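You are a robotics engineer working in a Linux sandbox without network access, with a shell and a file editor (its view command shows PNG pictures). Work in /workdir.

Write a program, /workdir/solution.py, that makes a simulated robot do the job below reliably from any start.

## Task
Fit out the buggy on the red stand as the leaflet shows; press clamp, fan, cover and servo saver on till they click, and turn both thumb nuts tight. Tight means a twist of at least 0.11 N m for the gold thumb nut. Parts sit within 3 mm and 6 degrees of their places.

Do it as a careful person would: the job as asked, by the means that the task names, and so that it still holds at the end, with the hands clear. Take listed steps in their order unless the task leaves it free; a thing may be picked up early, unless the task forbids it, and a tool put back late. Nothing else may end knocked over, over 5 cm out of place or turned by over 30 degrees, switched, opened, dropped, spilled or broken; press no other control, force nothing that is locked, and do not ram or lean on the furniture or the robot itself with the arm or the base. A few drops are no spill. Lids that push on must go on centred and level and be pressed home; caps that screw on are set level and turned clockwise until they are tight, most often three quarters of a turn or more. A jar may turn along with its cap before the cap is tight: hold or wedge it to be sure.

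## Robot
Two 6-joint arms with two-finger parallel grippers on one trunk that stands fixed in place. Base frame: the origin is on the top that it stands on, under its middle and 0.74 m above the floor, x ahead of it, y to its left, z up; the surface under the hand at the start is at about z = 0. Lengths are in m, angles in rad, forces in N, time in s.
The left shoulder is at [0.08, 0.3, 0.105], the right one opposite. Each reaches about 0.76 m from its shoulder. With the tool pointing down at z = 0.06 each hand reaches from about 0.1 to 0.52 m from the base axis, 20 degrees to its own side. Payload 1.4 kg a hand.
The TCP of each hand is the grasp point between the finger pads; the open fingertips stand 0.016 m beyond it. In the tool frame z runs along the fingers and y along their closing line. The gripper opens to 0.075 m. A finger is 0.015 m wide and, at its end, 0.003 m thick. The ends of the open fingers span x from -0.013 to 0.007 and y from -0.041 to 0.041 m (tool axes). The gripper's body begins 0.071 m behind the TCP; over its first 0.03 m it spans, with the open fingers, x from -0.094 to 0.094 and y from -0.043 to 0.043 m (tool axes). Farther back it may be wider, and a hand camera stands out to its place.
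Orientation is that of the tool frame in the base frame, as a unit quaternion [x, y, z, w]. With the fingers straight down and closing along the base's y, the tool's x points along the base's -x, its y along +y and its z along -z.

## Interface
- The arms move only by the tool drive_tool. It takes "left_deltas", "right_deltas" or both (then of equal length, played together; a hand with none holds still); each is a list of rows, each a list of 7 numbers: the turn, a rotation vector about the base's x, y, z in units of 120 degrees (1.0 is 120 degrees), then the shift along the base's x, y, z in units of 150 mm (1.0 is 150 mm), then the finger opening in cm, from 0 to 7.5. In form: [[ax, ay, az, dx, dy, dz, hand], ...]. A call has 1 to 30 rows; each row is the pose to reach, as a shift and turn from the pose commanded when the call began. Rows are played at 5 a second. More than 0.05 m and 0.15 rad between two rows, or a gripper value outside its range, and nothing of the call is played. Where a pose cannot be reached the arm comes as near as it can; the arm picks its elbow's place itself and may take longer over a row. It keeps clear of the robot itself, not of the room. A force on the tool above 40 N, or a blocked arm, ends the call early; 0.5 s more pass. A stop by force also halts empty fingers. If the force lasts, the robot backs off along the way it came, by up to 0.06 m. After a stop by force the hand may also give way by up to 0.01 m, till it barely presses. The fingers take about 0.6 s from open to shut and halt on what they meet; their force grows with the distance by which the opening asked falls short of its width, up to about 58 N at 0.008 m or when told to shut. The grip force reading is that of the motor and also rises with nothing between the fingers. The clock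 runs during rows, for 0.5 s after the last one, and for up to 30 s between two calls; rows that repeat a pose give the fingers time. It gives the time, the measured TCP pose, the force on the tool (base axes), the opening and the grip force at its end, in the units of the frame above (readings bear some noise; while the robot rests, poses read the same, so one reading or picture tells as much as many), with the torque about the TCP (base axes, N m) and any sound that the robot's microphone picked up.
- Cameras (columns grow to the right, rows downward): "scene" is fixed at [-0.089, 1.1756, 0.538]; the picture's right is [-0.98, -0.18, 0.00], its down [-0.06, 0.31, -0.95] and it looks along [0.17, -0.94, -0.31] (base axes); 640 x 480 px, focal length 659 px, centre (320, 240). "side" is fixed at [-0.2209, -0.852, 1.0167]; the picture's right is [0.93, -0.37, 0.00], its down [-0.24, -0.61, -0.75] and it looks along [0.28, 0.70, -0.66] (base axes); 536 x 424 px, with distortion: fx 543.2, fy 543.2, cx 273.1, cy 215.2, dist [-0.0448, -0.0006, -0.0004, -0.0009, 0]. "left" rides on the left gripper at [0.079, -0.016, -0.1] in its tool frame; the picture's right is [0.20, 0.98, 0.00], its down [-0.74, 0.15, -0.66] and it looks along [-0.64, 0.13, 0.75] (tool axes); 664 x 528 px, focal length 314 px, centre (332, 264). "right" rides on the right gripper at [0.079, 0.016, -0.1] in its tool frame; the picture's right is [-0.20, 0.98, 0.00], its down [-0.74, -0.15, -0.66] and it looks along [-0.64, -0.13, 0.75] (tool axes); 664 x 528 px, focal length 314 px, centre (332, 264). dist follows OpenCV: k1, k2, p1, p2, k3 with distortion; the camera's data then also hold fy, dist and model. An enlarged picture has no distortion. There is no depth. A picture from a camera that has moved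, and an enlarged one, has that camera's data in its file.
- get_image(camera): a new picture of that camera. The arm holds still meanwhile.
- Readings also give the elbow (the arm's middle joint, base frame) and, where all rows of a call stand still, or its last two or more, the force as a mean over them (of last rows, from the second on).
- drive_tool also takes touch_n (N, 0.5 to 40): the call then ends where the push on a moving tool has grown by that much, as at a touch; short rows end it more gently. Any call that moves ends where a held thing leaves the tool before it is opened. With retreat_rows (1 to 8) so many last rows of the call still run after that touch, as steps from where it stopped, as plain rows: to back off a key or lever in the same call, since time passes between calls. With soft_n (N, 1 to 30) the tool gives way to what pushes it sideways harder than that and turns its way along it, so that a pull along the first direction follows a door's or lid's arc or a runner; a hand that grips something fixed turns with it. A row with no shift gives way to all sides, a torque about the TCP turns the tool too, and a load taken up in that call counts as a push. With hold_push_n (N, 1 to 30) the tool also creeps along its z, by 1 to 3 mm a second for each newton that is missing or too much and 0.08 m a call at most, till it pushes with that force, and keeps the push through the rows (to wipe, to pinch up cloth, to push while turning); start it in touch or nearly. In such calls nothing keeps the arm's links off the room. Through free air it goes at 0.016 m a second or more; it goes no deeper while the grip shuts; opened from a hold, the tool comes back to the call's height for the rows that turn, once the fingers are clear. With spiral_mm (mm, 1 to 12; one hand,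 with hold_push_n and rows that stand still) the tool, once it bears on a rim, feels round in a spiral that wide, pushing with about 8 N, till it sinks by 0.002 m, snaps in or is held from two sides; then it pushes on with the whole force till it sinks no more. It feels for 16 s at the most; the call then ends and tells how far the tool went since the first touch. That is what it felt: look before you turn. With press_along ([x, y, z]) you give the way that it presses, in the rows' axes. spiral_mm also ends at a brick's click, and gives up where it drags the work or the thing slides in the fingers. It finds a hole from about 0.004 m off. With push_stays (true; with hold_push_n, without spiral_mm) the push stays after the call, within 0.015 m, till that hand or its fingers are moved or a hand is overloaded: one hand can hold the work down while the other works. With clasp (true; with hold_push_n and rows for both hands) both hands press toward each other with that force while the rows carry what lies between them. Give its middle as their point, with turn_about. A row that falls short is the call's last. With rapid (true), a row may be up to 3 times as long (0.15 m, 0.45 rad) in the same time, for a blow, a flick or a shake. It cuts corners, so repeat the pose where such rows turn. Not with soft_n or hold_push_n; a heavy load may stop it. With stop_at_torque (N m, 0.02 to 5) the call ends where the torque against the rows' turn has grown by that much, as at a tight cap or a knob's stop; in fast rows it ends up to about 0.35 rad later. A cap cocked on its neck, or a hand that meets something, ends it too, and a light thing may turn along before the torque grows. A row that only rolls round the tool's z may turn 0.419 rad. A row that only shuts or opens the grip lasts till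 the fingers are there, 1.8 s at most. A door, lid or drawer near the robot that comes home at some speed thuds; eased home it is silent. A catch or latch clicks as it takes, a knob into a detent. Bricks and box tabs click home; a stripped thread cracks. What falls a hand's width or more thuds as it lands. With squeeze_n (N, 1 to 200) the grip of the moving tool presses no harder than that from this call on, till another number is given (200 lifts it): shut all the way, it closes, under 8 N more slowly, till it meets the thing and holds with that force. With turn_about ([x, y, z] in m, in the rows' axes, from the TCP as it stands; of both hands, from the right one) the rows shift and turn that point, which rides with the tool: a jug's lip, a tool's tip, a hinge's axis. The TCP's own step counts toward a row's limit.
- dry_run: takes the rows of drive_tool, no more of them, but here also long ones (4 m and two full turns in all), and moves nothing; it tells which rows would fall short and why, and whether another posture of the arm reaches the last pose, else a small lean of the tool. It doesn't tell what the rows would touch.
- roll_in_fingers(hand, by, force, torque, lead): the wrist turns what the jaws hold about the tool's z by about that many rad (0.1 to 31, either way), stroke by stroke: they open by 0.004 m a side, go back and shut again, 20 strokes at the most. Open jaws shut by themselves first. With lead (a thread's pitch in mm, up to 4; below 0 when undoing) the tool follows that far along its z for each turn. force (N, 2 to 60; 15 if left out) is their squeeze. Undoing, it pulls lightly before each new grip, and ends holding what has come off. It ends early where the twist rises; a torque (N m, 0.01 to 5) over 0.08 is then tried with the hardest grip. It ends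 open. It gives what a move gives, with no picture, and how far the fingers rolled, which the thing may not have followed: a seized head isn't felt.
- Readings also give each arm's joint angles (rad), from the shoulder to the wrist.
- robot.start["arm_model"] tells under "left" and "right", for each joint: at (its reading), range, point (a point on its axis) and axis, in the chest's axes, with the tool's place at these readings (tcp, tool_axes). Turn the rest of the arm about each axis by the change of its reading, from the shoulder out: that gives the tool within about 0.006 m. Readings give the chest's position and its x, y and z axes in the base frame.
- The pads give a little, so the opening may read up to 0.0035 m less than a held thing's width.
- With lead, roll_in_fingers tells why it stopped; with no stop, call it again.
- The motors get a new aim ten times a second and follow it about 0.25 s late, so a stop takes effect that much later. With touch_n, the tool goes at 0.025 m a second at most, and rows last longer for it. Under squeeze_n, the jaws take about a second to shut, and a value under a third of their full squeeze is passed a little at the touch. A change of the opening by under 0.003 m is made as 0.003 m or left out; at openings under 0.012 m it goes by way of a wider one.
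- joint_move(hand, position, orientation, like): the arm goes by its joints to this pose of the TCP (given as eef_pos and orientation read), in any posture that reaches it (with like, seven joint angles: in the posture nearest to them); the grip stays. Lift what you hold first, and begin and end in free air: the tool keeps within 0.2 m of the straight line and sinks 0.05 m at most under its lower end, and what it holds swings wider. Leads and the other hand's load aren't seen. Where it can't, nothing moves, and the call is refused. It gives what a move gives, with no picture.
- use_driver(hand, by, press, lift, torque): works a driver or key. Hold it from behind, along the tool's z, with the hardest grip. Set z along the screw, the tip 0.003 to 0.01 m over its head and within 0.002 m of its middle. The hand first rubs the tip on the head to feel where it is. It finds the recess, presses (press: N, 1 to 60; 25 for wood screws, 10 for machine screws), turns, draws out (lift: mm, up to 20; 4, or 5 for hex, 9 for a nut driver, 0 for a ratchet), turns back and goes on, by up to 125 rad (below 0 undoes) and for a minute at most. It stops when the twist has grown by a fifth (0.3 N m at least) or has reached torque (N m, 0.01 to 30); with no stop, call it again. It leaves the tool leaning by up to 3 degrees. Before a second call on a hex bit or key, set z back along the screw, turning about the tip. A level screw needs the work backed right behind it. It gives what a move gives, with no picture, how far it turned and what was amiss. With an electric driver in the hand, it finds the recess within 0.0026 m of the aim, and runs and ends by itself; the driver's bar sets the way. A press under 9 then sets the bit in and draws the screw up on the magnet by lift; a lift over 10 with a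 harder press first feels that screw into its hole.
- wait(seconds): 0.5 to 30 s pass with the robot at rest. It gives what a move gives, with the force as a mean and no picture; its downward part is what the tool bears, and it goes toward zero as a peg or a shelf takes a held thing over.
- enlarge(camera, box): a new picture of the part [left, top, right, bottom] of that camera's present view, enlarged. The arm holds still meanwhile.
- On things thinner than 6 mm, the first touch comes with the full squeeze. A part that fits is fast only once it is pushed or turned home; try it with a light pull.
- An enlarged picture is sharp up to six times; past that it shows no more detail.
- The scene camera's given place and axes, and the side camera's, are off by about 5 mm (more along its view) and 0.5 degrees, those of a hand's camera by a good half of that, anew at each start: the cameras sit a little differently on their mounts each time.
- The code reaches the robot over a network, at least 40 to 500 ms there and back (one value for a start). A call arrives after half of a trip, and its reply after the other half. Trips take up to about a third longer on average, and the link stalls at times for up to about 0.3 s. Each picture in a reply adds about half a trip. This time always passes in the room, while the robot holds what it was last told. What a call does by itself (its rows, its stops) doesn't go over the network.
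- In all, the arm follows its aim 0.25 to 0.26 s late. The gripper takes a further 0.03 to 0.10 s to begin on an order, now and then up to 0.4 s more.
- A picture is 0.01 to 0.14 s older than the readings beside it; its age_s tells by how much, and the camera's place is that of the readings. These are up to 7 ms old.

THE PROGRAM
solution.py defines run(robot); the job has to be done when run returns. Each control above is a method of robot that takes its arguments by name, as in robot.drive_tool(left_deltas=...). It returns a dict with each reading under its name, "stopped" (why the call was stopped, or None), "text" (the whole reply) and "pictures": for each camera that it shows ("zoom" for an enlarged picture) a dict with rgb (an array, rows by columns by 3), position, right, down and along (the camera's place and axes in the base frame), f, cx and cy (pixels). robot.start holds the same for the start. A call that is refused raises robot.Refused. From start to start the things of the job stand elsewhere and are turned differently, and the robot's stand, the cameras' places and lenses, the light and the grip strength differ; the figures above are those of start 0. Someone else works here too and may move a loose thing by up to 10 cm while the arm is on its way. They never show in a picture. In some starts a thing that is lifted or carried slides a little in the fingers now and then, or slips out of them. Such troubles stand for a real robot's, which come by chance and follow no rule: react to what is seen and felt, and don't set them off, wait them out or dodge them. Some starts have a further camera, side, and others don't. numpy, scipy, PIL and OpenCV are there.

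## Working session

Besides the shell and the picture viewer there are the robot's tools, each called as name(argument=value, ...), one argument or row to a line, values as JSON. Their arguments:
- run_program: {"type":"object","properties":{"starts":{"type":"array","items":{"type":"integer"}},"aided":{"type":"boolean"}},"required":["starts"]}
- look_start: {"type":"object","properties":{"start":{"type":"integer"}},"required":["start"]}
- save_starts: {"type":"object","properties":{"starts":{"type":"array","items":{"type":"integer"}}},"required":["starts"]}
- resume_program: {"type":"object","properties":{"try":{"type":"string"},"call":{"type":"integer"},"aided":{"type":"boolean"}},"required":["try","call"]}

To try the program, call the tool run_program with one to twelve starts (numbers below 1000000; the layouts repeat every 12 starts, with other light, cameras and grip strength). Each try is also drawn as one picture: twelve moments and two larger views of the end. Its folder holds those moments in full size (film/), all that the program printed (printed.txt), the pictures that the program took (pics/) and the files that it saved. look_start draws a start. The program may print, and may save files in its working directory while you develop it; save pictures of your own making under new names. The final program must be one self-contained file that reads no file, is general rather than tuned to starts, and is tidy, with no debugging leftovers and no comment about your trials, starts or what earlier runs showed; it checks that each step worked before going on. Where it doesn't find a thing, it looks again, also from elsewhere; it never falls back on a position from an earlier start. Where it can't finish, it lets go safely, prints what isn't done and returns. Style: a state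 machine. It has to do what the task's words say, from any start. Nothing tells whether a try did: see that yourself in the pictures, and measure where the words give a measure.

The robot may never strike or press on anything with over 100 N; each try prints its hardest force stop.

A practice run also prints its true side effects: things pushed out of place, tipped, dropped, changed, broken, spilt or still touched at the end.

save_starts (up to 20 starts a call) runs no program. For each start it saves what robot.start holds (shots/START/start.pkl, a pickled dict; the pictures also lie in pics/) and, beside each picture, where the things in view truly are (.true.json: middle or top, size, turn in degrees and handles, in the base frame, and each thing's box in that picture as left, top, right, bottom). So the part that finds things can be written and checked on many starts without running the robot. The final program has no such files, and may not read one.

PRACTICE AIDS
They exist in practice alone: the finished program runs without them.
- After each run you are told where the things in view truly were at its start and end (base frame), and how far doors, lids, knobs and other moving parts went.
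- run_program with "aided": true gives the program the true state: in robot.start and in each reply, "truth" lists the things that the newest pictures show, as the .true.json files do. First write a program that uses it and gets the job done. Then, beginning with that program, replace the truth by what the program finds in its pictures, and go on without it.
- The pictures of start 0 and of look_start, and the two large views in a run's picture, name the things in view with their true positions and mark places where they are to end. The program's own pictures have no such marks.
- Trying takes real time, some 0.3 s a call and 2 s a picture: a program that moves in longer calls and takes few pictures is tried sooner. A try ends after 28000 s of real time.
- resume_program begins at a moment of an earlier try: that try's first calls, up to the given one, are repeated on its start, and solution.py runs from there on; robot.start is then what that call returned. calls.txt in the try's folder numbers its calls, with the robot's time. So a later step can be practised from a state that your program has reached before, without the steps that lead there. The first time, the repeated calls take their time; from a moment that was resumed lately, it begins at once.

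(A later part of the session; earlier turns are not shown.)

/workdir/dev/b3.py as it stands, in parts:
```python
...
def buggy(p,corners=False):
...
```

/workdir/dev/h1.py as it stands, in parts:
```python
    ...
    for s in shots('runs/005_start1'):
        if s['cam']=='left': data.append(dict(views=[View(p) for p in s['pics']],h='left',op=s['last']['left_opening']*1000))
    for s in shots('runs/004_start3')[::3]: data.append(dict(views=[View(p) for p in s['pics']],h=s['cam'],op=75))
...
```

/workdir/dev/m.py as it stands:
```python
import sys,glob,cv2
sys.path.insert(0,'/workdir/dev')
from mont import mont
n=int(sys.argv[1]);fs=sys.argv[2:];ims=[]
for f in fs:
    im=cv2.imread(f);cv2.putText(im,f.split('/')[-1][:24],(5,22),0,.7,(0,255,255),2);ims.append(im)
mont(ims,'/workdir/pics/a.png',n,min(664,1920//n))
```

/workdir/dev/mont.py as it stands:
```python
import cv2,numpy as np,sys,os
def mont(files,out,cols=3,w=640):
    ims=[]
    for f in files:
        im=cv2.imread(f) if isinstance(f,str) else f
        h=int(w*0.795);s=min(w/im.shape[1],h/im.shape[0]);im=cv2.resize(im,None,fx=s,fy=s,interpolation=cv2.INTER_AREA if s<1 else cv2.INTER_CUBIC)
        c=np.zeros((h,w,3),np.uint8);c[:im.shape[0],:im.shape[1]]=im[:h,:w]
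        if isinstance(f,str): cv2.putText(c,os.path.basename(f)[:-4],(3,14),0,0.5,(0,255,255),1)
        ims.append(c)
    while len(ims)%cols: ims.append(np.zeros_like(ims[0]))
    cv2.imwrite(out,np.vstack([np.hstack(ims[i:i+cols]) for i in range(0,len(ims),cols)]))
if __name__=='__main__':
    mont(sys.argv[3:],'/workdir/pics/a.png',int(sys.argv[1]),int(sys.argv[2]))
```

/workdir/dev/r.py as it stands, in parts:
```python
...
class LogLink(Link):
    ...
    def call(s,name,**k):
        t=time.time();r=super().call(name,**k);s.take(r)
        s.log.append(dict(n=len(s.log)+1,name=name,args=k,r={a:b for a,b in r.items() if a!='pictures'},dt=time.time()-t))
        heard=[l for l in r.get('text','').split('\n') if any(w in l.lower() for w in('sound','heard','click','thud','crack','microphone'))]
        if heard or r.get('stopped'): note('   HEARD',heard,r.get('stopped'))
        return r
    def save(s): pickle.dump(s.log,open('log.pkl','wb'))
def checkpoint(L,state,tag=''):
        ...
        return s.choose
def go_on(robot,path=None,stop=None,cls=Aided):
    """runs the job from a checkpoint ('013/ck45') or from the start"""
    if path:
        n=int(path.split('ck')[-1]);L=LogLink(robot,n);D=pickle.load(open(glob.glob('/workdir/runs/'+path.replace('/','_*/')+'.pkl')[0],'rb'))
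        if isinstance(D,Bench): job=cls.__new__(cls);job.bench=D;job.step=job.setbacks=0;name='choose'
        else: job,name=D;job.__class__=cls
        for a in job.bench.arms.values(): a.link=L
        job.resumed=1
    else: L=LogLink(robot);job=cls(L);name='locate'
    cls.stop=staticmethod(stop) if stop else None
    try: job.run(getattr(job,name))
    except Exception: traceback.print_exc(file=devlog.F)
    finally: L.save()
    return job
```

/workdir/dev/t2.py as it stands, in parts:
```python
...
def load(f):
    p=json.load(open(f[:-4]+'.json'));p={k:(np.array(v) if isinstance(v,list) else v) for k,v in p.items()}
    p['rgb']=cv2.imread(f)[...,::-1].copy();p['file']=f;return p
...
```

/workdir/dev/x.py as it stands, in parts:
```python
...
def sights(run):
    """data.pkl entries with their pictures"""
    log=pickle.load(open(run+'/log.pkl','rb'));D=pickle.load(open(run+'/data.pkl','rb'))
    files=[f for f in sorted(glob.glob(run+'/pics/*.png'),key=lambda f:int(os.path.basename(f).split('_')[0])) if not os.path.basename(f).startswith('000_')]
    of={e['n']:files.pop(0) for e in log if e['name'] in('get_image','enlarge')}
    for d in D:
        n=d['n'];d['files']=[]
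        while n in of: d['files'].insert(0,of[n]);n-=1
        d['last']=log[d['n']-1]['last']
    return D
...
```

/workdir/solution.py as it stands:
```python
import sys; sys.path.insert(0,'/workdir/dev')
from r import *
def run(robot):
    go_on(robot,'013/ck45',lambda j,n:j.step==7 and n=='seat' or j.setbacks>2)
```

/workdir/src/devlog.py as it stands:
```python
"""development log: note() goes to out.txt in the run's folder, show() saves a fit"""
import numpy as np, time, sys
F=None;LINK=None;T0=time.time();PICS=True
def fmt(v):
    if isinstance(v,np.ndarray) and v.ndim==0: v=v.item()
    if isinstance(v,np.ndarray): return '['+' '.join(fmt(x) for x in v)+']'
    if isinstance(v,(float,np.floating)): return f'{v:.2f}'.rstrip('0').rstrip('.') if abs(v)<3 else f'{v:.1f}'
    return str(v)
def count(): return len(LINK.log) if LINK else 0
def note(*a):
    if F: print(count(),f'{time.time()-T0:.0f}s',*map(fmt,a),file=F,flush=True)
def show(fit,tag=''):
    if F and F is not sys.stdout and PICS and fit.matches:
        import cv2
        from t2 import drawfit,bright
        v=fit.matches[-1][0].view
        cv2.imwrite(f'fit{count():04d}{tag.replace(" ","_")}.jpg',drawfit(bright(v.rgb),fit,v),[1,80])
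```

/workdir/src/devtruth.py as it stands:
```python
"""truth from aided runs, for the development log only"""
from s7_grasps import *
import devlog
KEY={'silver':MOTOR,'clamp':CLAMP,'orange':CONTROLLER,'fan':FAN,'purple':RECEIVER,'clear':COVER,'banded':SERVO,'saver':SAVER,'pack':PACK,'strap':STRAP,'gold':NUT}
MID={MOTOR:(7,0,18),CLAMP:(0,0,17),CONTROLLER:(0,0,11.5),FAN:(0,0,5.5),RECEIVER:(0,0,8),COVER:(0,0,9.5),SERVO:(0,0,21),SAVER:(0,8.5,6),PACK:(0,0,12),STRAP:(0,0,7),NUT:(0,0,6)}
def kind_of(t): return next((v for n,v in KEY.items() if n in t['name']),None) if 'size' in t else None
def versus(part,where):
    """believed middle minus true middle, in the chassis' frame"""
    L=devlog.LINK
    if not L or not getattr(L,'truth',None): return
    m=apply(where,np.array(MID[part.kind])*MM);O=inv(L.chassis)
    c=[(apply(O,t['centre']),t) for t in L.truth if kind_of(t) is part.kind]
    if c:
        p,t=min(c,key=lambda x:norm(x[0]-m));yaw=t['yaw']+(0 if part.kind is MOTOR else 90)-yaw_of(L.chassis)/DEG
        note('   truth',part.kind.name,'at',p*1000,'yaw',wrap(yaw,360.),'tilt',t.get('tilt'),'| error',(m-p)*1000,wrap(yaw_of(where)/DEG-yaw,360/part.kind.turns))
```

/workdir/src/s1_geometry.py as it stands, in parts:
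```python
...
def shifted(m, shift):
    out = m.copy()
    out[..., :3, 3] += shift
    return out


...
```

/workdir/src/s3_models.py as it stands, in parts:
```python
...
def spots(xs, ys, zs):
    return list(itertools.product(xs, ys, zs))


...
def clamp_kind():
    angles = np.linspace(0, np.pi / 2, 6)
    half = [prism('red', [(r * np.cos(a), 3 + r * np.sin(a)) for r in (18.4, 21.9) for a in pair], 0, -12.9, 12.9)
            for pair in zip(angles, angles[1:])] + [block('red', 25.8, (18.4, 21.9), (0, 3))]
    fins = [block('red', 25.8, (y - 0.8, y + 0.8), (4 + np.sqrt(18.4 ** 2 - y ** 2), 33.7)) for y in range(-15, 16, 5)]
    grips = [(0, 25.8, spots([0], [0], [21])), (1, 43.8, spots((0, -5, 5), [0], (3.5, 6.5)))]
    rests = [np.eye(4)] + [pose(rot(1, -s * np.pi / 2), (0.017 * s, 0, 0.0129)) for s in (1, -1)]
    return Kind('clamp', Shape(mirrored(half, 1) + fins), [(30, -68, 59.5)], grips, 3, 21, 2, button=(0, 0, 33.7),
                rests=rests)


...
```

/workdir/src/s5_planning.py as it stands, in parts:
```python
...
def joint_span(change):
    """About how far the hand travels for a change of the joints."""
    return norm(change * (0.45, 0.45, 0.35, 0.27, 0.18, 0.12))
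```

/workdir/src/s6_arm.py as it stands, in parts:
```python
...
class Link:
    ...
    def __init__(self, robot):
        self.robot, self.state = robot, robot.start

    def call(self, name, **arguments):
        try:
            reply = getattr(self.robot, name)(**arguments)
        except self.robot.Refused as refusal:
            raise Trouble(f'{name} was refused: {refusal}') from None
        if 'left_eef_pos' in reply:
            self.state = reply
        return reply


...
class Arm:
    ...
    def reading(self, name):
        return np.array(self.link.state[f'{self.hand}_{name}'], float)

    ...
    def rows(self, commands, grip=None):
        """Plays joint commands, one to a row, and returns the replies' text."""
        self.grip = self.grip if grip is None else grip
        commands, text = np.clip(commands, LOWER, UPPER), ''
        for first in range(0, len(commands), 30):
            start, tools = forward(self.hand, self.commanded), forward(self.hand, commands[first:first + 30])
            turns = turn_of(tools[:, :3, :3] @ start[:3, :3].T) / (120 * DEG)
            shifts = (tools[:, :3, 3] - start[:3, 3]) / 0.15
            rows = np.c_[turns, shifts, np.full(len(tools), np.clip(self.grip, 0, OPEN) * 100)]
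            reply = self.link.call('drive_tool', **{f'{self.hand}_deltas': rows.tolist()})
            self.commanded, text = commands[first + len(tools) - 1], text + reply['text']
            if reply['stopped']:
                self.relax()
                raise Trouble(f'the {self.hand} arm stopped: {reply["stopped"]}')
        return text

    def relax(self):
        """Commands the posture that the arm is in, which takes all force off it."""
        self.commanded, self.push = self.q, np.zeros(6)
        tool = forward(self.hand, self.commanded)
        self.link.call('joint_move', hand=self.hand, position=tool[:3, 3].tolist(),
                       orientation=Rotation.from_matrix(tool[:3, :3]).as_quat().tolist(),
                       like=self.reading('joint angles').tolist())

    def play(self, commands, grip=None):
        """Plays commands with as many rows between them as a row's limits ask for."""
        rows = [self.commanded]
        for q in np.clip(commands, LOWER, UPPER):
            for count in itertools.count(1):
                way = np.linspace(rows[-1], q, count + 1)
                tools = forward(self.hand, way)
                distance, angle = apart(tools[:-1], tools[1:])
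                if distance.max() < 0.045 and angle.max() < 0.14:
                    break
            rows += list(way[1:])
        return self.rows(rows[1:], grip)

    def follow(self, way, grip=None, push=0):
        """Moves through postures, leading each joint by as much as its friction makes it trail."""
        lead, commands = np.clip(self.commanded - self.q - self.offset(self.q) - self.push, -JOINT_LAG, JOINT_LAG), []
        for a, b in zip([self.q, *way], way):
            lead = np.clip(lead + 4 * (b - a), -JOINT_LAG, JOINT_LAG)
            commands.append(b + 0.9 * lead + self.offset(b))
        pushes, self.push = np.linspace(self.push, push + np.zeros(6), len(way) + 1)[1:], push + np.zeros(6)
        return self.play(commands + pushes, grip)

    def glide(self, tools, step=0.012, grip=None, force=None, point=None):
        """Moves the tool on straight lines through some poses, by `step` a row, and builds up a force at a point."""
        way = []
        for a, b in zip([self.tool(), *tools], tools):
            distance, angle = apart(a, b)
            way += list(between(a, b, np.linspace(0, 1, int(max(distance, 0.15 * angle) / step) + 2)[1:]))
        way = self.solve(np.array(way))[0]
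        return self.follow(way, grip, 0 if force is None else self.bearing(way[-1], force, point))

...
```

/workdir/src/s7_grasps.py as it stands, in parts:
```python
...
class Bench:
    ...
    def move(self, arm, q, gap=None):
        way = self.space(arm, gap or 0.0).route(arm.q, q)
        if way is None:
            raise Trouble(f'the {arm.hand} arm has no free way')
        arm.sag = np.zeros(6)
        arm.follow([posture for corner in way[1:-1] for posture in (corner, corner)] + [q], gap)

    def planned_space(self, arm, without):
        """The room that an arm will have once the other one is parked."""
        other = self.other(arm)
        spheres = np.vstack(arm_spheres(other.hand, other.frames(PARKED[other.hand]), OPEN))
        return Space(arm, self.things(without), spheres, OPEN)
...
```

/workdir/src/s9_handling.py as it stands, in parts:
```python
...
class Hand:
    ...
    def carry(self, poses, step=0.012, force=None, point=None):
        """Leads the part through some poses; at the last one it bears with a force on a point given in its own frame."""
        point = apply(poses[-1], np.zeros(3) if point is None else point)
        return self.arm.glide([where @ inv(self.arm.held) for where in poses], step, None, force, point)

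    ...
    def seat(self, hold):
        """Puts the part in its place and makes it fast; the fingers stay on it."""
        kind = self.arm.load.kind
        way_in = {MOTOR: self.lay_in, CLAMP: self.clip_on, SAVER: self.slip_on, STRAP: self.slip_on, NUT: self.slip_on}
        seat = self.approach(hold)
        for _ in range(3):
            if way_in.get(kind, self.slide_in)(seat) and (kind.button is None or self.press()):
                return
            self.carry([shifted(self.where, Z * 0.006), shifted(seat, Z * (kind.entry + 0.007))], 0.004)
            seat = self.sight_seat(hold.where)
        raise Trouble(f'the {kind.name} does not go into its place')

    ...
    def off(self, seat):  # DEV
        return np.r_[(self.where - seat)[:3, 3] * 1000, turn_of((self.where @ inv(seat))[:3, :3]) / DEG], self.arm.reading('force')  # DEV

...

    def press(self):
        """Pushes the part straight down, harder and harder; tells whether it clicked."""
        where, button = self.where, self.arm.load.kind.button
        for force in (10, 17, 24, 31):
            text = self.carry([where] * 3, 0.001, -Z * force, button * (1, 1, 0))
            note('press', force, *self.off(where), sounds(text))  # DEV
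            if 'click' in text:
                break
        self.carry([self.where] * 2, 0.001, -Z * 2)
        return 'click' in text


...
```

```bash
cd /workdir; cat > dev/l.py <<'E'
"""l.py RUN A B names... : readings and truth for calls A..B"""
import pickle,sys,glob
L=pickle.load(open(glob.glob(f'/workdir/runs/{sys.argv[1]}_*')[0]+'/log.pkl','rb'));h=sys.argv[4]
for e in L[int(sys.argv[2])-1:int(sys.argv[3])]:
    r=e['r'];T=[(t['centre'],t.get('yaw'),t.get('tilt')) for n in sys.argv[5:] for t in r.get('truth',[]) if n in t['name']]
    print(e['n'],e['name'][:5],r.get(h+'_eef_pos'),r.get(h+'_opening'),r.get(h+'_force'),r.get('heard',''),str(T).replace(', ',' '))
E
python dev/l.py 016 130 136 left chassis clamp 'rear left' 'front right'; python - <<'E'
import pickle
L=pickle.load(open('/workdir/runs/016_start1/log.pkl','rb'));r=L[132]['r'];print([k for k in r if not k.startswith(('left','right'))],r.get('heard'))
E
```

```text
130 drive [0.3495, 0.2275, 0.0964] 0.0249 [-0.5, 0.0, 2.8]  [([0.32 0.304 0.076] -90.0 0) ([0.35 0.227 0.078] -90.0 0) ([0.233 0.165 0.062] None None) ([0.407 0.425 0.062] None None)]
131 drive [0.3492, 0.2283, 0.0956] 0.0249 [-2.3, 1.0, 11.6]  [([0.32 0.304 0.076] -90.0 0) ([0.35 0.227 0.078] -90.0 0) ([0.233 0.165 0.062] None None) ([0.407 0.425 0.062] None None)]
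132 drive [0.3489, 0.2286, 0.0953] 0.0249 [-0.8, -1.0, 16.5]  [([0.32 0.304 0.076] -90.0 0) ([0.35 0.227 0.078] -90.0 0) ([0.233 0.165 0.062] None None) ([0.407 0.425 0.062] None None)]
133 drive [0.3488, 0.2278, 0.094] 0.0249 [-1.3, 0.0, 21.1] snap [([0.32 0.304 0.076] -90.0 0) ([0.35 0.227 0.077] -90.0 0) ([0.233 0.165 0.062] None None) ([0.407 0.425 0.062] None None)]
134 drive [0.3477, 0.2292, 0.0908] 0.0249 [-0.1, -0.5, 22.6]  [([0.32 0.304 0.076] -90.0 0) ([0.35 0.227 0.077] -90.0 0) ([0.233 0.165 0.062] None None) ([0.407 0.425 0.062] None None)]
135 drive [0.3495, 0.2278, 0.0954] 0.0249 [0.0, -1.3, 4.2]  [([0.32 0.304 0.076] -90.0 0) ([0.35 0.227 0.077] -90.0 0) ([0.233 0.165 0.062] None None) ([0.407 0.425 0.062] None None)]
136 drive [0.3484, 0.2278, 0.1135] 0.0249 [-2.1, 0.9, -10.4]  [([0.321 0.304 0.091] -90.0 2) ([0.351 0.227 0.095] -90.0 2) ([0.234 0.165 0.081] None None) ([0.408 0.425 0.074] None None)]
['stopped', 'text', 'clock', 'chest position', 'chest axes', 'heard', 'truth'] snap
```

```bash
cd /workdir; python - <<'E'
s=open('src/s6_arm.py').read()
s=s.replace("self.robot, self.state = robot, robot.start","self.robot, self.state, self.clicks = robot, robot.start, 0")
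s=s.replace("""        if 'left_eef_pos' in reply:
""","""        self.clicks += any(sound in str(reply.get('heard')) for sound in ('click', 'snap'))
        if 'left_eef_pos' in reply:
""")
s=s.replace('"""Plays joint commands, one to a row, and returns the replies\' text."""','"""Plays joint commands, one to a row."""')
s=s.replace("commands, text = np.clip(commands, LOWER, UPPER), ''","commands = np.clip(commands, LOWER, UPPER)")
s=s.replace("self.commanded, text = commands[first + len(tools) - 1], text + reply['text']","self.commanded = commands[first + len(tools) - 1]")
s=s.replace("        return text\n","").replace("return self.rows(","self.rows(").replace("return self.play(","self.play(").replace("return self.follow(","self.follow(")
open('src/s6_arm.py','w').write(s)
s=open('src/s9_handling.py').read()
old=s[s.index("    def press(self):"):]
s=s.replace(old,'''    def press(self, clicks):
        """Pushes the part straight down, harder and harder; tells whether it has clicked."""
        where, button, link = self.where, self.arm.load.kind.button, self.arm.link
        for force in range(9, 50, 6):
            if link.clicks > clicks or self.arm.reading('force')[2] > 31:
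                break
            self.carry([where] * 2, 0.001, -Z * force, button * (1, 1, 0))
            note('press', force, *self.off(where))  # DEV
        self.carry([where] * 2, 0.001)
        return link.clicks > clicks

    def comes_off(self):
        """Tries the part with a pull that is too light to lift the buggy."""
        where = self.where
        self.carry([shifted(where, Z * 0.005)], 0.002)
        note('pull', *self.off(where))  # DEV
        if (self.where - where)[2, 3] > 0.002:
            return True
        self.carry([where], 0.002)
        return False
''')
s=s.replace('''            if way_in.get(kind, self.slide_in)(seat) and (kind.button is None or self.press()):
                return
''','''            clicks = self.arm.link.clicks
            if way_in.get(kind, self.slide_in)(seat) and (kind.button is None or self.press(clicks)) or not self.comes_off():
                return
''').replace("[shifted(self.where, Z * 0.006), shifted(seat, Z * (kind.entry + 0.007))]","[shifted(self.where, Z * 0.003), shifted(seat, Z * (kind.entry + 0.007))]")
s=s.replace("        return self.arm.glide(","        self.arm.glide(")
open('src/s9_handling.py','w').write(s)
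s=open('src/devtruth.py').read()
s=s.replace("MOTOR:(7,0,18)","MOTOR:(4.6,0,18)")
open('src/devtruth.py','w').write(s)
s=open('dev/r.py').read()
old=s[s.index("        heard=[l for"):s.index("        return r\n")]
s=s.replace(old,"        if r.get('heard') or r.get('stopped'): note('   HEARD',r.get('heard'),r.get('stopped'))\n")
open('dev/r.py','w').write(s)
E
sed -i "s#013/ck45#016/ck119#" solution.py
```

```text
(no output)
```

resume_program(
  try="016_start1",
  call=119,
  aided=true,
)

```text
start 1: the program ran to its end; ended at 541 s after 213 calls; force stops 0; side effects: buggy clamp is still touched; picture: runs/017_start1/film.png
truly, at the start (base frame, m): silver buggy motor middle [0.455, 0.148, 0.018], turned -167.0 degrees; orange speed controller middle [0.244, 0.513, 0.012], turned -131.0 degrees; purple receiver middle [0.397, 0.503, 0.008], turned -142.0 degrees; red banded servo middle [0.103, 0.458, 0.021], turned 74.0 degrees; long stick pack middle [0.174, 0.192, 0.012], turned 21.0 degrees; blue battery strap middle [0.19, -0.003, 0.007], turned 2.0 degrees; red finned motor clamp middle [0.338, 0.099, 0.013], turned 31.0 degrees; black cooling fan middle [0.428, 0.413, 0.006], turned -154.0 degrees; clear receiver cover middle [0.351, 0.564, 0.01], turned -74.0 degrees; white servo saver middle [0.207, 0.367, 0.006], turned 165.0 degrees; gold thumb nut middle [0.128, 0.082, 0.006], turned -42.0 degrees; gold thumb nut middle [0.178, 0.471, 0.006], turned 115.0 degrees; brown spares carton left top flap middle [0.414, -0.285, 0.008], turned to 0.0 degrees (shut 90.0, open 0.0); brown spares carton front top flap middle [0.418, -0.315, 0.002], turned to 0.0 degrees (shut 90.0, open 0.0); brown spares carton left wall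 middle [0.332, -0.285, 0.008], turned to 2.0 degrees (shut 90.0, open 0.0); boxed bearings middle [0.392, -0.148, 0.012], turned -90.0 degrees
truly, at the end (base frame, m): silver buggy motor middle [0.354, 0.226, 0.063], turned 0.0 degrees; orange speed controller middle [0.244, 0.513, 0.012], turned -131.0 degrees; purple receiver middle [0.397, 0.503, 0.008], turned -142.0 degrees; red banded servo middle [0.103, 0.458, 0.021], turned 74.0 degrees; long stick pack middle [0.174, 0.192, 0.012], turned 21.0 degrees; blue battery strap middle [0.19, -0.003, 0.007], turned 2.0 degrees; red finned motor clamp middle [0.351, 0.226, 0.104], turned -90.0 degrees; black cooling fan middle [0.428, 0.413, 0.006], turned -154.0 degrees; clear receiver cover middle [0.351, 0.564, 0.01], turned -74.0 degrees; white servo saver middle [0.207, 0.367, 0.006], turned 165.0 degrees; gold thumb nut middle [0.128, 0.082, 0.006], turned -42.0 degrees; gold thumb nut middle [0.178, 0.471, 0.006], turned 115.0 degrees; buggy chassis middle [0.32, 0.304, 0.076], turned -90.0 degrees; rear right buggy wheel middle [0.407, 0.165, 0.062], turned to 0.0 degrees (shut 0.0, open 360.0); rear left buggy wheel middle [0.233, 0.165, 0.062], turned to 0.0 degrees (shut 0.0, open 360.0); front right buggy wheel middle [0.407, 0.425, 0.062], turned to 0.0 degrees (shut 0.0, open 360.0)
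truly, parts that move: brown spares carton left top flap turns from 90 (shut) to 0 (open) degrees: 0 at the start, 0 to 0 on the way, 0 at the end; brown spares carton front top flap turns from 90 (shut) to 0 (open) degrees: 0 at the start, 0 to 0 on the way, 0 at the end; brown spares carton left wall turns from 90 (shut) to 0 (open) degrees: 2 at the start, 2 to 2 on the way, 2 at the end; rear left buggy wheel turns from 0 (shut) to 360 (open) degrees: -0 at the start, -0 to -0 on the way, 0 at the end; rear right buggy wheel turns from 0 (shut) to 360 (open) degrees: -0 at the start, -0 to -0 on the way, 0 at the end; front left buggy wheel turns from 0 (shut) to 360 (open) degrees: -0 at the start, -0 to -0 on the way, 0 at the end; brown spares carton back bottom flap turns from 90 (shut) to 0 (open) degrees: 0 at the start, 0 to 0 on the way, 0 at the end; brown spares carton back wall turns from 90 (shut) to 0 (open) degrees: 178 at the start, 178 to 178 on the way, 178 at the end
```

```bash
cd /workdir; grep -v "CHECK.*choose\|lifted\| part \| load " runs/017*/out.txt | cut -c1-150
```

```text
125 8s buggy left 0.73 1390 [0.51 -0.13 -0.38 0.57 1.27 1.88]
125 8s    truth clamp at [0 -182.0 17.0] yaw 114.0 tilt 180 | error [27.9 111.8 86.5] 65.7
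134 13s laid [0.68 0.35 -0.2 -0.01 -0.23 -0.19] [-0.5 0.3 1]
135 13s press 9 [-0.06 1.16 -0.82 0.23 0.12 0.02] [0.6 -0.6 9.5]
136 14s press 15 [-0.38 0.8 -1.19 0.21 0.23 -0.04] [0.2 0.2 14.3]
137 15s press 21 [-0.78 1.43 -1.16 0.27 0.12 0.03] [-0.5 0.2 18.5]
138 16s press 27 [-1.52 1.92 -3.4 0.36 0.61 0.07] [-0.6 -0.5 21.2]
139 16s press 33 [-4.1 1.88 -6.2 0.68 1.38 -0.14] [-1.7 0.2 24.7]
140 18s press 39 [-3.0 2.74 -6.6 0.64 1.24 0.05] [1.2 -0.5 32.6]
142 20s pull [0.4 -0.01 3.5 0 0 0.01] [-0.5 0.2 -1.8]
145 23s buggy left 0.75 1347 [-0.44 -1.33 0.03 -1.09 2.07 -2.78]
145 23s    truth clamp at [0 -182.0 17.0] yaw 114.0 tilt 180 | error [30.6 115.3 86.5] 65.8
150 26s laid [-0.05 -0.85 -0.84 -0.05 -0.19 -0.41] [0.2 1.3 4.9]
151 27s press 9 [-0.24 1.02 -0.76 0.3 0.14 0] [-0.3 0.1 10.4]
152 27s press 15 [-0.31 1.2 -1.12 0.32 0.12 0.02] [0.8 0 17.4]
153 28s press 21 [-0.59 1.47 -1.38 0.42 0.11 -0.11] [0.7 -0.1 19.5]
154 29s press 27 [-1.74 1.98 -4.7 0.62 0.87 -0.02] [-1.8 0.3 21.9]
155 30s press 33 [-3.0 2.16 -6.1 0.77 1.02 -0.09] [1.9 -0.7 27.8]
156 31s press 39 [-3.9 2.86 -6.5 0.85 1.36 -0.01] [1.3 -0.4 33.4]
158 33s pull [-0.13 -0.63 3.7 -0.01 -0.14 -0.12] [-0.3 0 -0.9]
161 35s buggy left 0.71 1380 [-0.88 -0.27 -0.06 -0.18 3.3 1.14]
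161 35s    truth clamp at [0 -182.0 17.0] yaw 114.0 tilt 180 | error [29.6 112.4 86.7] 65.6
166 38s laid [1.72 0.15 -0.66 0.01 -0.43 -0.26] [-1.7 -0.3 2.8]
167 39s press 9 [-0.06 0.89 -0.81 0.21 0.11 -0.02] [-0.8 -1.3 9.6]
168 39s press 15 [-0.63 0.05 -0.77 0.22 0.15 -0.2] [-0.5 -0.3 14.6]
169 40s press 21 [-0.53 0.55 -1.36 0.31 0.13 -0.16] [-0.3 0.2 19.7]
170 41s press 27 [-1.16 1.57 -2.43 0.37 0.49 -0] [-0.9 -1.7 21.5]
171 41s press 33 [-3.3 1.74 -6.2 0.53 1.2 -0.06] [-0.8 -1.2 26.1]
172 42s press 39 [-3.5 2.12 -6.7 0.65 1.28 -0.08] [-0.8 -0.6 32.6]
174 44s pull [1.19 -0.62 5.0 -0.05 -0.36 -0.08] [1.6 -0.9 -0.9]
177 47s buggy left 0.73 1365 [-0.34 -0.1 -0.01 0.1 3.2 2.06]
177 47s    truth clamp at [0 -182.0 17.0] yaw 114.0 tilt 180 | error [30.8 113.9 87.4] 65.7
177 47s TROUBLE the clamp does not go into its place
179 48s found clamp [-6.9 -166.5 12.9]
180 53s MOVE clamp right 2.48 42.0 > 1.35 30.0 [9.4 -233.7] tip [0 0 6.5] w 43.8
183 58s    truth clamp at [0 -182.0 17.0] yaw 114.0 tilt 180 | error [-4.5 4.2 -0.64] 76.6
190 62s grip [2.98 1.2 2.88] 42.2 43.8 57.5 [-2 -1.5 0]
199 70s put down -6.9 [2.8 1.5 0]
203 73s MOVE clamp left 0 0 > 0.25 0 True tip [0 0 21.0] w 25.8
206 77s    truth clamp at [12.0 -232.0 13.0] yaw -41.0 tilt 90 | error [-5.5 -0.31 4.8] 0.44
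213 80s grip [0.44 0.31 1.76] 11.0 25.8 57.9 [0.1 -0.4 1.3]
216 82s TROUBLE the fingers did not close on the clamp as they should
218 83s found clamp [27.4 -250.6 12.9]
219 85s MOVE clamp left 0 0 > 0 0 [21.0 -235.8] tip [0 0 3.5] w 43.8
222 87s    truth clamp at [15.0 -239.0 13.0] yaw -43.0 tilt 90 | error [-0.03 -0.88 0.08] 61.9
229 90s grip [-0.28 -0.36 0.59] 42.6 43.8 57.8 [-0.1 -1.6 0.5]
239 96s put down 0.06 [2.5 -2.9 4.5]
243 100s MOVE clamp left 2.15 42.0 > 1.1 30.0 [0.42 -231.7] tip [0 0 3.5] w 43.8
246 102s    truth clamp at [8.0 -230.0 13.0] yaw -20.0 tilt 90 | error [-0.76 -2.44 0.51] -25.8
253 105s grip [-5.6 -1.7 -1.11] 42.3 43.8 58.0 [0.2 0 1.9]
263 114s put down 1.12 [-1.5 1.9 4.1]
267 116s MOVE clamp left 0 0 > 0.25 0 True tip [0 0 21.0] w 25.8
270 119s    truth clamp at [9.0 -232.0 17.0] yaw -157.0 tilt 0 | error [0.36 -1.05 -0.12] -0.37
277 122s grip [0.13 0.4 3.6] 25.2 25.8 58.4 [0.5 -0.9 -0.6]
279 123s CHECKPOINT seat 1
285 130s buggy left 0.69 1238 [0.41 -0.55 -0.32 0.23 -0.95 0.44]
285 130s    truth clamp at [29.0 -69.0 104.0] yaw -1 tilt 0 | error [-0.9 -0.02 -0.24] 0.42
291 135s laid [0.48 -0.42 3.7 -0.49 0.02 0.03] [0 0.7 8.1]
292 136s press 9 [-0.07 1.78 -0.52 0.37 0.09 0.1] [-0.4 -0.2 11.1]
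293 137s press 15 [-0.22 2.04 -0.78 0.27 0.17 0.11] [1 0.7 17.1]
294 138s press 21 [-0.91 1.71 -1.15 0.31 0.36 0.02] [-0.1 0.2 19.9]
295 139s press 27 [-2.53 1.96 -4.6 0.45 0.98 -0] [1 0.9 24.8]
296 140s press 33 [-3.0 2.83 -6.1 0.55 1.39 0.1] [1.3 -0.8 29.9]
297 142s press 39 [-3.1 3.1 -6.5 0.58 1.5 0.14] [0.5 -1 34.7]
299 144s pull [0.35 0.44 2.76 -0.02 -0.05 0.05] [0 0.5 -0.9]
302 147s buggy left 0.7 1226 [-0.45 -0.74 0.08 0 0.69 -1.8]
302 147s    truth clamp at [31.0 -69.0 102.0] yaw 0 tilt 1 | error [-0.2 0.51 -1] -0.04
307 151s laid [1.08 -0.45 3.3 -0.37 -0.26 -0.09] [1.8 1 7.0]
308 152s press 9 [-0.27 0.64 -0.46 0.23 0.15 0.07] [0.1 0.2 11.1]
309 153s press 15 [-0.31 1.5 -0.77 0.29 0.11 0.09] [0 0.2 15.8]
310 154s press 21 [-0.86 0.97 -1.15 0.31 0.26 -0.02] [-0.3 -0.1 19.0]
311 155s press 27 [-2.06 1.82 -4.2 0.47 0.87 0.05] [2.3 0.7 23.3]
312 156s press 33 [-2.92 2.57 -5.7 0.57 1.09 0.12] [2.1 -0.2 29.0]
313 158s press 39 [-3.6 2.07 -6.4 0.65 1.28 -0.02] [0.4 0.5 33.1]
315 160s pull [0.9 0.47 4.3 -0.13 -0.45 0.15] [-0.7 1.1 -1.6]
318 163s buggy left 0.68 1220 [-0.51 -0.86 0 0.19 2.36 -2.25]
318 163s    truth clamp at [30.0 -69.0 102.0] yaw 0 tilt 0 | error [-0.22 0.56 -0.84] -0.17
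320 166s laid [-0.08 -0.24 3.4 -0.18 0.32 -0.1] [-0.7 0.7 7.7]
321 166s press 9 [0.16 1.25 -0.27 0.31 -0.01 0.04] [0.7 0.4 10.7]
322 168s press 15 [0.06 1.25 -0.78 0.32 0.06 0.03] [0.3 0.5 16.3]
323 169s press 21 [-0.63 1.03 -0.97 0.41 0.12 -0.08] [0.3 1.6 20.7]
324 170s press 27 [-1.86 1.6 -4.9 0.58 0.85 -0.06] [-1.6 0 22.7]
325 171s press 33 [-2.44 3.2 -5.9 0.67 1.1 0.18] [-0.9 -0.3 25.7]
326 173s press 39 [-3.3 1.82 -6.3 0.69 1.18 -0.09] [-0.1 0.6 32.7]
328 176s pull [0.51 0.59 3.9 -0.06 -0.12 0.1] [-1.1 -0.3 -1.5]
331 179s buggy left 0.65 1230 [0.71 -0.7 -0.29 0.1 -0.21 -3.6]
331 179s    truth clamp at [31.0 -69.0 104.0] yaw 0 tilt 2 | error [-0.59 0.69 -0.85] 0.04
331 179s TROUBLE the clamp does not go into its place
332 180s CHECKPOINT recover 1
```

```bash
cd /workdir; python dev/l.py 017 290 298 left clamp 'silver'; python dev/l.py 017 320 322 left clamp; python dev/l.py 016 129 133 left clamp silver; sed -n '44,47p;100,121p' runs/017*/calls.txt | tr '\n' ';'; echo; sed -n '44,47p;100,121p' runs/016*/calls.txt | tr '\n' ';'; ls runs/017*/film
```

```text
290 drive [0.3492, 0.2271, 0.0965] 0.0252 [0.4, -1.0, -0.4]  [([0.35 0.226 0.083] -90.0 0) ([0.354 0.227 0.063] 0.0 0)]
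291 drive [0.3496, 0.2262, 0.0942] 0.0252 [0.0, 0.7, 8.1]  [([0.35 0.226 0.081] -90.0 0) ([0.354 0.227 0.063] 0.0 0)]
292 drive [0.3496, 0.2278, 0.0937] 0.0252 [-0.4, -0.2, 11.1]  [([0.35 0.226 0.081] -90.0 0) ([0.354 0.227 0.063] 0.0 0)]
293 drive [0.3495, 0.2281, 0.0934] 0.0252 [1.0, 0.7, 17.1]  [([0.35 0.226 0.081] -90.0 0) ([0.354 0.227 0.063] 0.0 0)]
294 drive [0.3489, 0.2278, 0.0931] 0.0252 [-0.1, 0.2, 19.9]  [([0.35 0.226 0.081] -90.0 1) ([0.354 0.227 0.063] 0.0 0)]
295 drive [0.3477, 0.2279, 0.0898] 0.0252 [1.0, 0.9, 24.8]  [([0.35 0.226 0.081] -90.0 1) ([0.354 0.227 0.063] 0.0 0)]
296 drive [0.3474, 0.2287, 0.0883] 0.0252 [1.3, -0.8, 29.9]  [([0.35 0.226 0.081] -90.0 0) ([0.354 0.227 0.063] 0.0 0)]
297 drive [0.3473, 0.229, 0.0879] 0.0252 [0.5, -1.0, 34.7]  [([0.35 0.226 0.081] -90.0 0) ([0.354 0.227 0.063] 0.0 0)]
298 drive [0.3495, 0.2252, 0.0948] 0.0252 [-0.2, 0.6, 0.6]  [([0.35 0.226 0.081] -90.0 1) ([0.354 0.227 0.063] 0.0 0)]
320 drive [0.3485, 0.2257, 0.0943] 0.0252 [-0.7, 0.7, 7.7]  [([0.349 0.226 0.081] -90.0 0)]
321 drive [0.3487, 0.2268, 0.094] 0.0252 [0.7, 0.4, 10.7]  [([0.349 0.226 0.081] -90.0 0)]
322 drive [0.3486, 0.2268, 0.0935] 0.0252 [0.3, 0.5, 16.3]  [([0.349 0.226 0.081] -90.0 0)]
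129 drive [0.3496, 0.227, 0.1019] 0.0249 [0.3, -0.1, 0.9]  [([0.35 0.227 0.084] -90.0 0) ([0.354 0.227 0.063] 0.0 0)]
130 drive [0.3495, 0.2275, 0.0964] 0.0249 [-0.5, 0.0, 2.8]  [([0.35 0.227 0.078] -90.0 0) ([0.354 0.227 0.063] 0.0 0)]
131 drive [0.3492, 0.2283, 0.0956] 0.0249 [-2.3, 1.0, 11.6]  [([0.35 0.227 0.078] -90.0 0) ([0.354 0.227 0.063] 0.0 0)]
132 drive [0.3489, 0.2286, 0.0953] 0.0249 [-0.8, -1.0, 16.5]  [([0.35 0.227 0.078] -90.0 0) ([0.354 0.227 0.063] 0.0 0)]
133 drive [0.3488, 0.2278, 0.094] 0.0249 [-1.3, 0.0, 21.1] snap [([0.35 0.227 0.077] -90.0 0) ([0.354 0.227 0.063] 0.0 0)]
44 86.5 s enlarge;45 88.7 s wait;46 100.4 s drive_tool;47 104.2 s drive_tool;100 190.4 s drive_tool;101 191.9 s drive_tool;102 193.1 s drive_tool;103 194.3 s drive_tool;104 195.5 s drive_tool;105 197.5 s drive_tool;106 198.3 s drive_tool;107 200.1 s drive_tool;108 201.9 s drive_tool;109 203.0 s wait;110 208.4 s drive_tool;111 213.5 s drive_tool;112 213.6 s enlarge;113 215.3 s drive_tool;114 216.5 s drive_tool;115 217.7 s drive_tool;116 219.1 s drive_tool;117 220.3 s drive_tool;118 222.1 s drive_tool;119 223.2 s wait;120 224.0 s drive_tool;121 232.1 s drive_tool;
44 86.5 s enlarge;45 88.7 s wait;46 100.4 s drive_tool;47 104.2 s drive_tool;100 190.0 s drive_tool;101 191.4 s drive_tool;102 192.6 s drive_tool;103 193.8 s drive_tool;104 195.0 s drive_tool;105 197.0 s drive_tool;106 197.8 s drive_tool;107 199.0 s drive_tool;108 200.8 s drive_tool;109 201.9 s wait;110 207.3 s drive_tool;111 212.4 s drive_tool;112 212.5 s enlarge;113 214.2 s drive_tool;114 215.4 s drive_tool;115 216.6 s drive_tool;116 218.0 s drive_tool;117 219.2 s drive_tool;118 221.0 s drive_tool;119 222.1 s wait;120 228.9 s drive_tool;121 231.1 s drive_tool;00_86s.png
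01_112s.png
02_135s.png
03_152s.png
04_180s.png
05_213s.png
06_259s.png
07_304s.png
08_363s.png
09_405s.png
10_478s.png
11_541s.png
```

```bash
cd /workdir; python dev/m.py 3 runs/017*/fit0285l.jpg runs/017*/fit0302b.jpg runs/016*/fit0124b.jpg
```

```text
(no output)
```

```bash
cd /workdir; python - <<'E'
s=open('src/s3_models.py').read()
s=s.replace("(0, 25.8, spots([0], [0], [21]))","(0, 25.8, spots([0], [0], [25]))")
open('src/s3_models.py','w').write(s)
s=open('src/s7_grasps.py').read()
s=s.replace("""+ [q], gap)
""","""+ [q], gap)
        if joint_span(arm.q - q) > 0.012:
            note('off after travel', (arm.q - q) * 1000)  # DEV
            arm.relax()
            arm.follow([q])
""")
open('src/s7_grasps.py','w').write(s)
s=open('dev/r.py').read()
s=s.replace("def go_on(robot,path=None,stop=None,cls=Aided):","def go_on(robot,path=None,stop=None,cls=Aided,step=None):").replace("        job.resumed=1\n","        job.resumed=1\n        if step is not None: job.step=step\n")
open('dev/r.py','w').write(s)
E
cat > solution.py <<'E'
import sys; sys.path.insert(0,'/workdir/dev')
from r import *
def run(robot):
    go_on(robot,'013/ck45',lambda j,n:j.step==7 and n=='release' or j.setbacks>1,step=2)
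E
```

```text
(no output)
```

resume_program(
  try="013_start1",
  call=45,
  aided=true,
)

```text
start 1: the program ran to its end; ended at 453 s after 244 calls; force stops 0; side effects: none; picture: runs/018_start1/film.png
truly, at the start (base frame, m): silver buggy motor middle [0.455, 0.148, 0.018], turned -167.0 degrees; orange speed controller middle [0.244, 0.513, 0.012], turned -131.0 degrees; purple receiver middle [0.397, 0.503, 0.008], turned -142.0 degrees; red banded servo middle [0.103, 0.458, 0.021], turned 74.0 degrees; long stick pack middle [0.174, 0.192, 0.012], turned 21.0 degrees; blue battery strap middle [0.19, -0.003, 0.007], turned 2.0 degrees; red finned motor clamp middle [0.338, 0.099, 0.013], turned 31.0 degrees; black cooling fan middle [0.428, 0.413, 0.006], turned -154.0 degrees; clear receiver cover middle [0.351, 0.564, 0.01], turned -74.0 degrees; white servo saver middle [0.207, 0.367, 0.006], turned 165.0 degrees; gold thumb nut middle [0.128, 0.082, 0.006], turned -42.0 degrees; gold thumb nut middle [0.178, 0.471, 0.006], turned 115.0 degrees; brown spares carton left top flap middle [0.414, -0.285, 0.008], turned to 0.0 degrees (shut 90.0, open 0.0); brown spares carton front top flap middle [0.418, -0.315, 0.002], turned to 0.0 degrees (shut 90.0, open 0.0); brown spares carton left wall middle [0.332, -0.285, 0.008], turned to 2.0 degrees (shut 90.0, open 0.0); boxed bearings middle [0.392, -0.148, 0.012], turned -90.0 degrees
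truly, at the end (base frame, m): silver buggy motor middle [0.455, 0.148, 0.018], turned -167.0 degrees; orange speed controller middle [0.352, 0.278, 0.055], turned -90.0 degrees; purple receiver middle [0.352, 0.326, 0.051], turned -90.0 degrees; red banded servo middle [0.352, 0.371, 0.064], turned -90.0 degrees; long stick pack middle [0.174, 0.192, 0.012], turned 21.0 degrees; blue battery strap middle [0.19, -0.003, 0.007], turned 2.0 degrees; red finned motor clamp middle [0.338, 0.099, 0.013], turned 31.0 degrees; black cooling fan middle [0.352, 0.278, 0.069], turned 0.0 degrees; clear receiver cover middle [0.352, 0.326, 0.053], turned -90.0 degrees; white servo saver middle [0.207, 0.367, 0.006], turned 165.0 degrees; gold thumb nut middle [0.128, 0.082, 0.006], turned -42.0 degrees; gold thumb nut middle [0.178, 0.471, 0.006], turned 115.0 degrees; front left buggy wheel middle [0.233, 0.425, 0.062], turned to -0.0 degrees (shut 0.0, open 360.0); buggy chassis middle [0.32, 0.304, 0.076], turned -90.0 degrees; rear left buggy wheel middle [0.233, 0.165, 0.062], turned to -0.0 degrees (shut 0.0, open 360.0); front right buggy wheel middle [0.407, 0.425, 0.062], turned to -0.0 degrees (shut 0.0, open 360.0)
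truly, parts that move: brown spares carton left top flap turns from 90 (shut) to 0 (open) degrees: 0 at the start, 0 to 0 on the way, 0 at the end; brown spares carton front top flap turns from 90 (shut) to 0 (open) degrees: 0 at the start, 0 to 0 on the way, 0 at the end; brown spares carton left wall turns from 90 (shut) to 0 (open) degrees: 2 at the start, 2 to 2 on the way, 2 at the end; rear left buggy wheel turns from 0 (shut) to 360 (open) degrees: -0 at the start, -0 to -0 on the way, -0 at the end; rear right buggy wheel turns from 0 (shut) to 360 (open) degrees: -0 at the start, -0 to -0 on the way, -0 at the end; front left buggy wheel turns from 0 (shut) to 360 (open) degrees: -0 at the start, -0 to -0 on the way, -0 at the end; brown spares carton back bottom flap turns from 90 (shut) to 0 (open) degrees: 0 at the start, 0 to 0 on the way, 0 at the end; brown spares carton back wall turns from 90 (shut) to 0 (open) degrees: 178 at the start, 178 to 178 on the way, 178 at the end
```

```bash
cd /workdir; grep -v "CHECK\|lifted\| part \| load \| buggy " runs/018*/out.txt | cut -c1-130
```

```text
45 3s MOVE speed controller left 0 0 > 0 0 True tip [0 0 9.0] w 34.0
46 6s off after travel [11.6 -19.3 18.3 -4.4 9.5 4.9]
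50 9s    truth speed controller at [-76.0 218.0 12.0] yaw -41.0 tilt 0 | error [-0.39 1.27 -1.32] -0.15
57 12s grip [-0.48 -0.41 -0.6] 33.2 34.0 57.3 [0 0.6 2.8]
63 19s    truth speed controller at [31.0 -17.0 56.0] yaw 0 tilt 1 | error [0.33 1.03 12.3] 0.11
72 26s rim [0.35 2.03 11.1 -0.19 -1.06 -0] [1.2 1.2 13.5]
73 28s dip [0.41 0.01 13.5 4.0 4.2 0.08] [-1.6 0.8 6.7]
74 29s slid [2.54 -1.4 14.3 4.3 4.6 0.13] [-2.7 2.6 8.0]
75 31s level [1.88 -0.73 11.4 0.03 -0.37 0.32] [-0.5 3.9 11.6]
76 32s down [0.83 1.67 11.0 0.05 -0.32 0.42] [0.3 -0.3 9.7]
77 33s pull [-0.84 -1.59 1.78 -0.13 0.27 -0.11] [-1.8 -0.2 -0.6]
83 37s    truth speed controller at [32.0 -17.0 55.0] yaw 0 tilt 0 | error [0.06 -0.35 -0.95] -0.16
84 40s MOVE fan left 2.59 24.0 > 1.26 24.0 [155.0 45.0] tip [0 9.0 5.0] w 28.0
86 42s    truth fan at [108.0 118.0 6.0] yaw -64.0 tilt 0 | error [0.32 0.02 -2.06] -0.58
92 45s grip [-0.38 0.29 -0.87] 26.7 28.0 57.4 [0 0.1 1.6]
101 53s put down -0.38 [-1.1 -0.7 1.3]
105 55s MOVE fan left 0 0 > 0 0 True tip [0 0 5.0] w 28.0
107 56s    truth fan at [155.0 45.0 6.0] yaw -90.0 tilt 0 | error [-0.16 0.37 -1.64] 0.08
114 59s grip [0.86 -1.27 -0.04] 26.9 28.0 58.0 [-2.2 -0.6 0.6]
120 67s    truth fan at [30.0 -17.0 83.0] yaw 90.0 tilt 1 | error [-0.17 1.29 -2.88] -0.59
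120 67s    truth speed controller at [32.0 -17.0 55.0] yaw 0 tilt 0 | error [0.06 -0.25 -0.89] -0.17
125 71s rim [-2.12 1.7 1.93 -0.09 -0.06 -0.07] [1.8 0.7 0.2]
126 72s dip [-3.7 3.5 2.02 6.4 6.2 -0.05] [-2.2 -0.5 1.8]
127 73s slid [2.99 -2.61 3.1 5.8 5.7 0.16] [-4.5 3.2 0.7]
128 76s level [1.63 0.14 -0.28 0.88 -0.13 0.08] [-1.6 1.4 4.6]
129 77s down [0.1 2.11 -0.37 0.86 -0.14 0.2] [1.9 0.2 2.9]
130 77s press 9 [0.12 0.55 -0.55 0.26 -0.01 -0.06] [1.5 0.2 7.5]
131 78s press 15 [-0.59 0.96 -0.81 0.35 0.3 -0.04] [-1.6 0.2 9.5]
132 79s    HEARD snap None
132 79s press 21 [-0.13 1.36 -2.3 0.43 0.25 -0.14] [-1 -0.2 16.0]
138 84s    truth fan at [32.0 -17.0 69.0] yaw 90.0 tilt 0 | error [0.41 -0.79 -0.56] -0.3
139 85s MOVE receiver left 0 0 > 0 0 [-70.0 245.0] tip [0 0 7.0] w 24.0
141 88s    truth receiver at [77.0 208.0 8.0] yaw -52.0 tilt 0 | error [-0.58 2.46 -0.62] 0.66
146 91s grip [0.25 0.59 -1.33] 22.9 24.0 57.9 [0.4 0.7 0.5]
155 98s put down -0.26 [1 1.7 3.9]
159 100s MOVE receiver left 0.08 0 > 0 0 True tip [0 0 7.0] w 36.0
161 102s    truth receiver at [-71.0 243.0 8.0] yaw -120.0 tilt 0 | error [1.15 -0.54 -0.05] -0.61
167 105s grip [0.62 0.01 -1.21] 34.9 36.0 58.1 [-0.8 -0.1 2.1]
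173 115s    truth receiver at [30.0 28.0 64.0] yaw 0 tilt 1 | error [-0.01 1.27 -1.35] -0.06
182 124s rim [-0.55 3.1 5.3 0.07 -0.38 -0.02] [0.6 0.9 4.8]
183 125s dip [-1.01 2.54 5.6 6.1 4.6 -0.04] [-0.8 0.2 3.1]
184 126s slid [0.76 -2.02 3.3 5.4 4.9 0.15] [-3.8 1.5 1.5]
185 128s level [1.04 -1.28 0.71 -0.2 -0.05 0.23] [0.7 1.3 4.8]
186 129s down [-0.08 0.24 0.73 0.09 0 0.26] [2.9 -0.7 3.7]
191 133s    truth receiver at [32.0 30.0 51.0] yaw 0 tilt 0 | error [0.22 0.79 -0.59] -0.02
192 133s MOVE cover left 0 0 > 0 0 True tip [0 0 7.0] w 45.6
194 135s    truth cover at [31.0 269.0 10.0] yaw 16.0 tilt 0 | error [-0.33 0.96 1.17] 0.46
199 138s grip [-0.18 0.38 0.32] 44.9 45.6 57.3 [-1.4 -1.1 0.5]
205 146s    truth cover at [31.0 30.0 77.0] yaw -2 tilt 1 | error [-0.41 -0.49 0.41] 0.49
211 151s rim [-2.28 1.29 7.6 -0.22 -0.09 -0.16] [1.6 1.1 9.1]
212 153s dip [-2.65 1.4 7.6 -5.9 -3.8 0.15] [2.3 -0.6 2.1]
213 154s slid [1.53 -2.82 8.5 -6.3 -4.3 0.11] [-4.2 1.6 0.5]
214 156s level [1.55 -2.76 1.62 -0.84 0.24 0.08] [-2.6 1.1 5.5]
215 158s down [-0.32 0.46 1.88 -0.31 0.22 0.1] [2.8 0.2 2.1]
216 159s press 9 [0.22 -0.02 -0.48 0.1 -0.05 -0.14] [1.9 0.4 7.0]
217 159s press 15 [0.03 0.12 -1.13 0.04 0.06 0.1] [2 -0.2 13.5]
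218 160s    HEARD snap None
218 160s press 21 [0 -0.06 -2.31 0 0.2 0.07] [1.9 0.8 14.2]
224 166s    truth cover at [32.0 31.0 53.0] yaw 0 tilt 0 | error [-0.02 -0.19 0.08] -0.02
225 166s MOVE servo left 0 0 > 0 0 True tip [0 0 18.0] w 20.0
227 169s    truth servo at [-217.0 163.0 21.0] yaw 164.0 tilt 0 | error [-0.67 -0.58 -0.63] 0.6
233 172s grip [-0.09 -0.38 -1.01] 19.2 20.0 58.3 [0 2.1 0.1]
240 182s    truth servo at [34.0 76.0 98.0] yaw 0 tilt 0 | error [1.1 0.07 -1.03] -0.23
246 187s rim [2.78 2.96 9.2 0.16 0.11 0.04] [1.1 0.1 6.8]
247 189s dip [2.41 2.81 10.5 6.2 -4.5 0.17] [1.8 -0.9 3.9]
248 190s slid [-1.55 -3.2 8.5 5.2 -4.1 -0.11] [3.3 2.3 0.8]
249 193s level [-1.66 -2.33 -1.53 -0.07 0.74 0.09] [3.7 1.9 6.3]
250 194s down [0.07 -0.91 -1.39 0.02 0.15 0.24] [1.9 -0.8 1.9]
255 198s    truth servo at [32.0 76.0 64.0] yaw 0 tilt 0 | error [-0.52 -0.44 -0.46] 0.18
256 201s MOVE servo saver left 6.4 12.0 > 1.16 12.0 True tip [0 0 5.0] w 15.0
259 209s    truth servo saver at [-113.0 72.0 6.0] yaw -105.0 tilt 0 | error [0.18 -1.16 0.31] 0.06
267 213s grip [35.5 -8.6 -132.1] 0 15.0 41.3 [-1.2 -0.5 -1.2]
270 214s TROUBLE the fingers did not close on the servo saver as they should
272 215s found servo saver [-121.2 74.2 0]
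273 217s MOVE servo saver left 6.4 12.0 > 1.16 12.0 True tip [0 0 5.0] w 15.0
274 220s off after travel [-20.0 101.9 -78.4 123.8 -214.1 -73.3]
277 222s    truth servo saver at [-113.0 72.0 6.0] yaw -105.0 tilt 0 | error [-0.2 -0.05 0.34] 0.09
285 225s grip [25.3 -5.0 -118.8] 0 15.0 44.9 [-1.1 -0.5 -1]
288 226s TROUBLE the fingers did not close on the servo saver as they should
```

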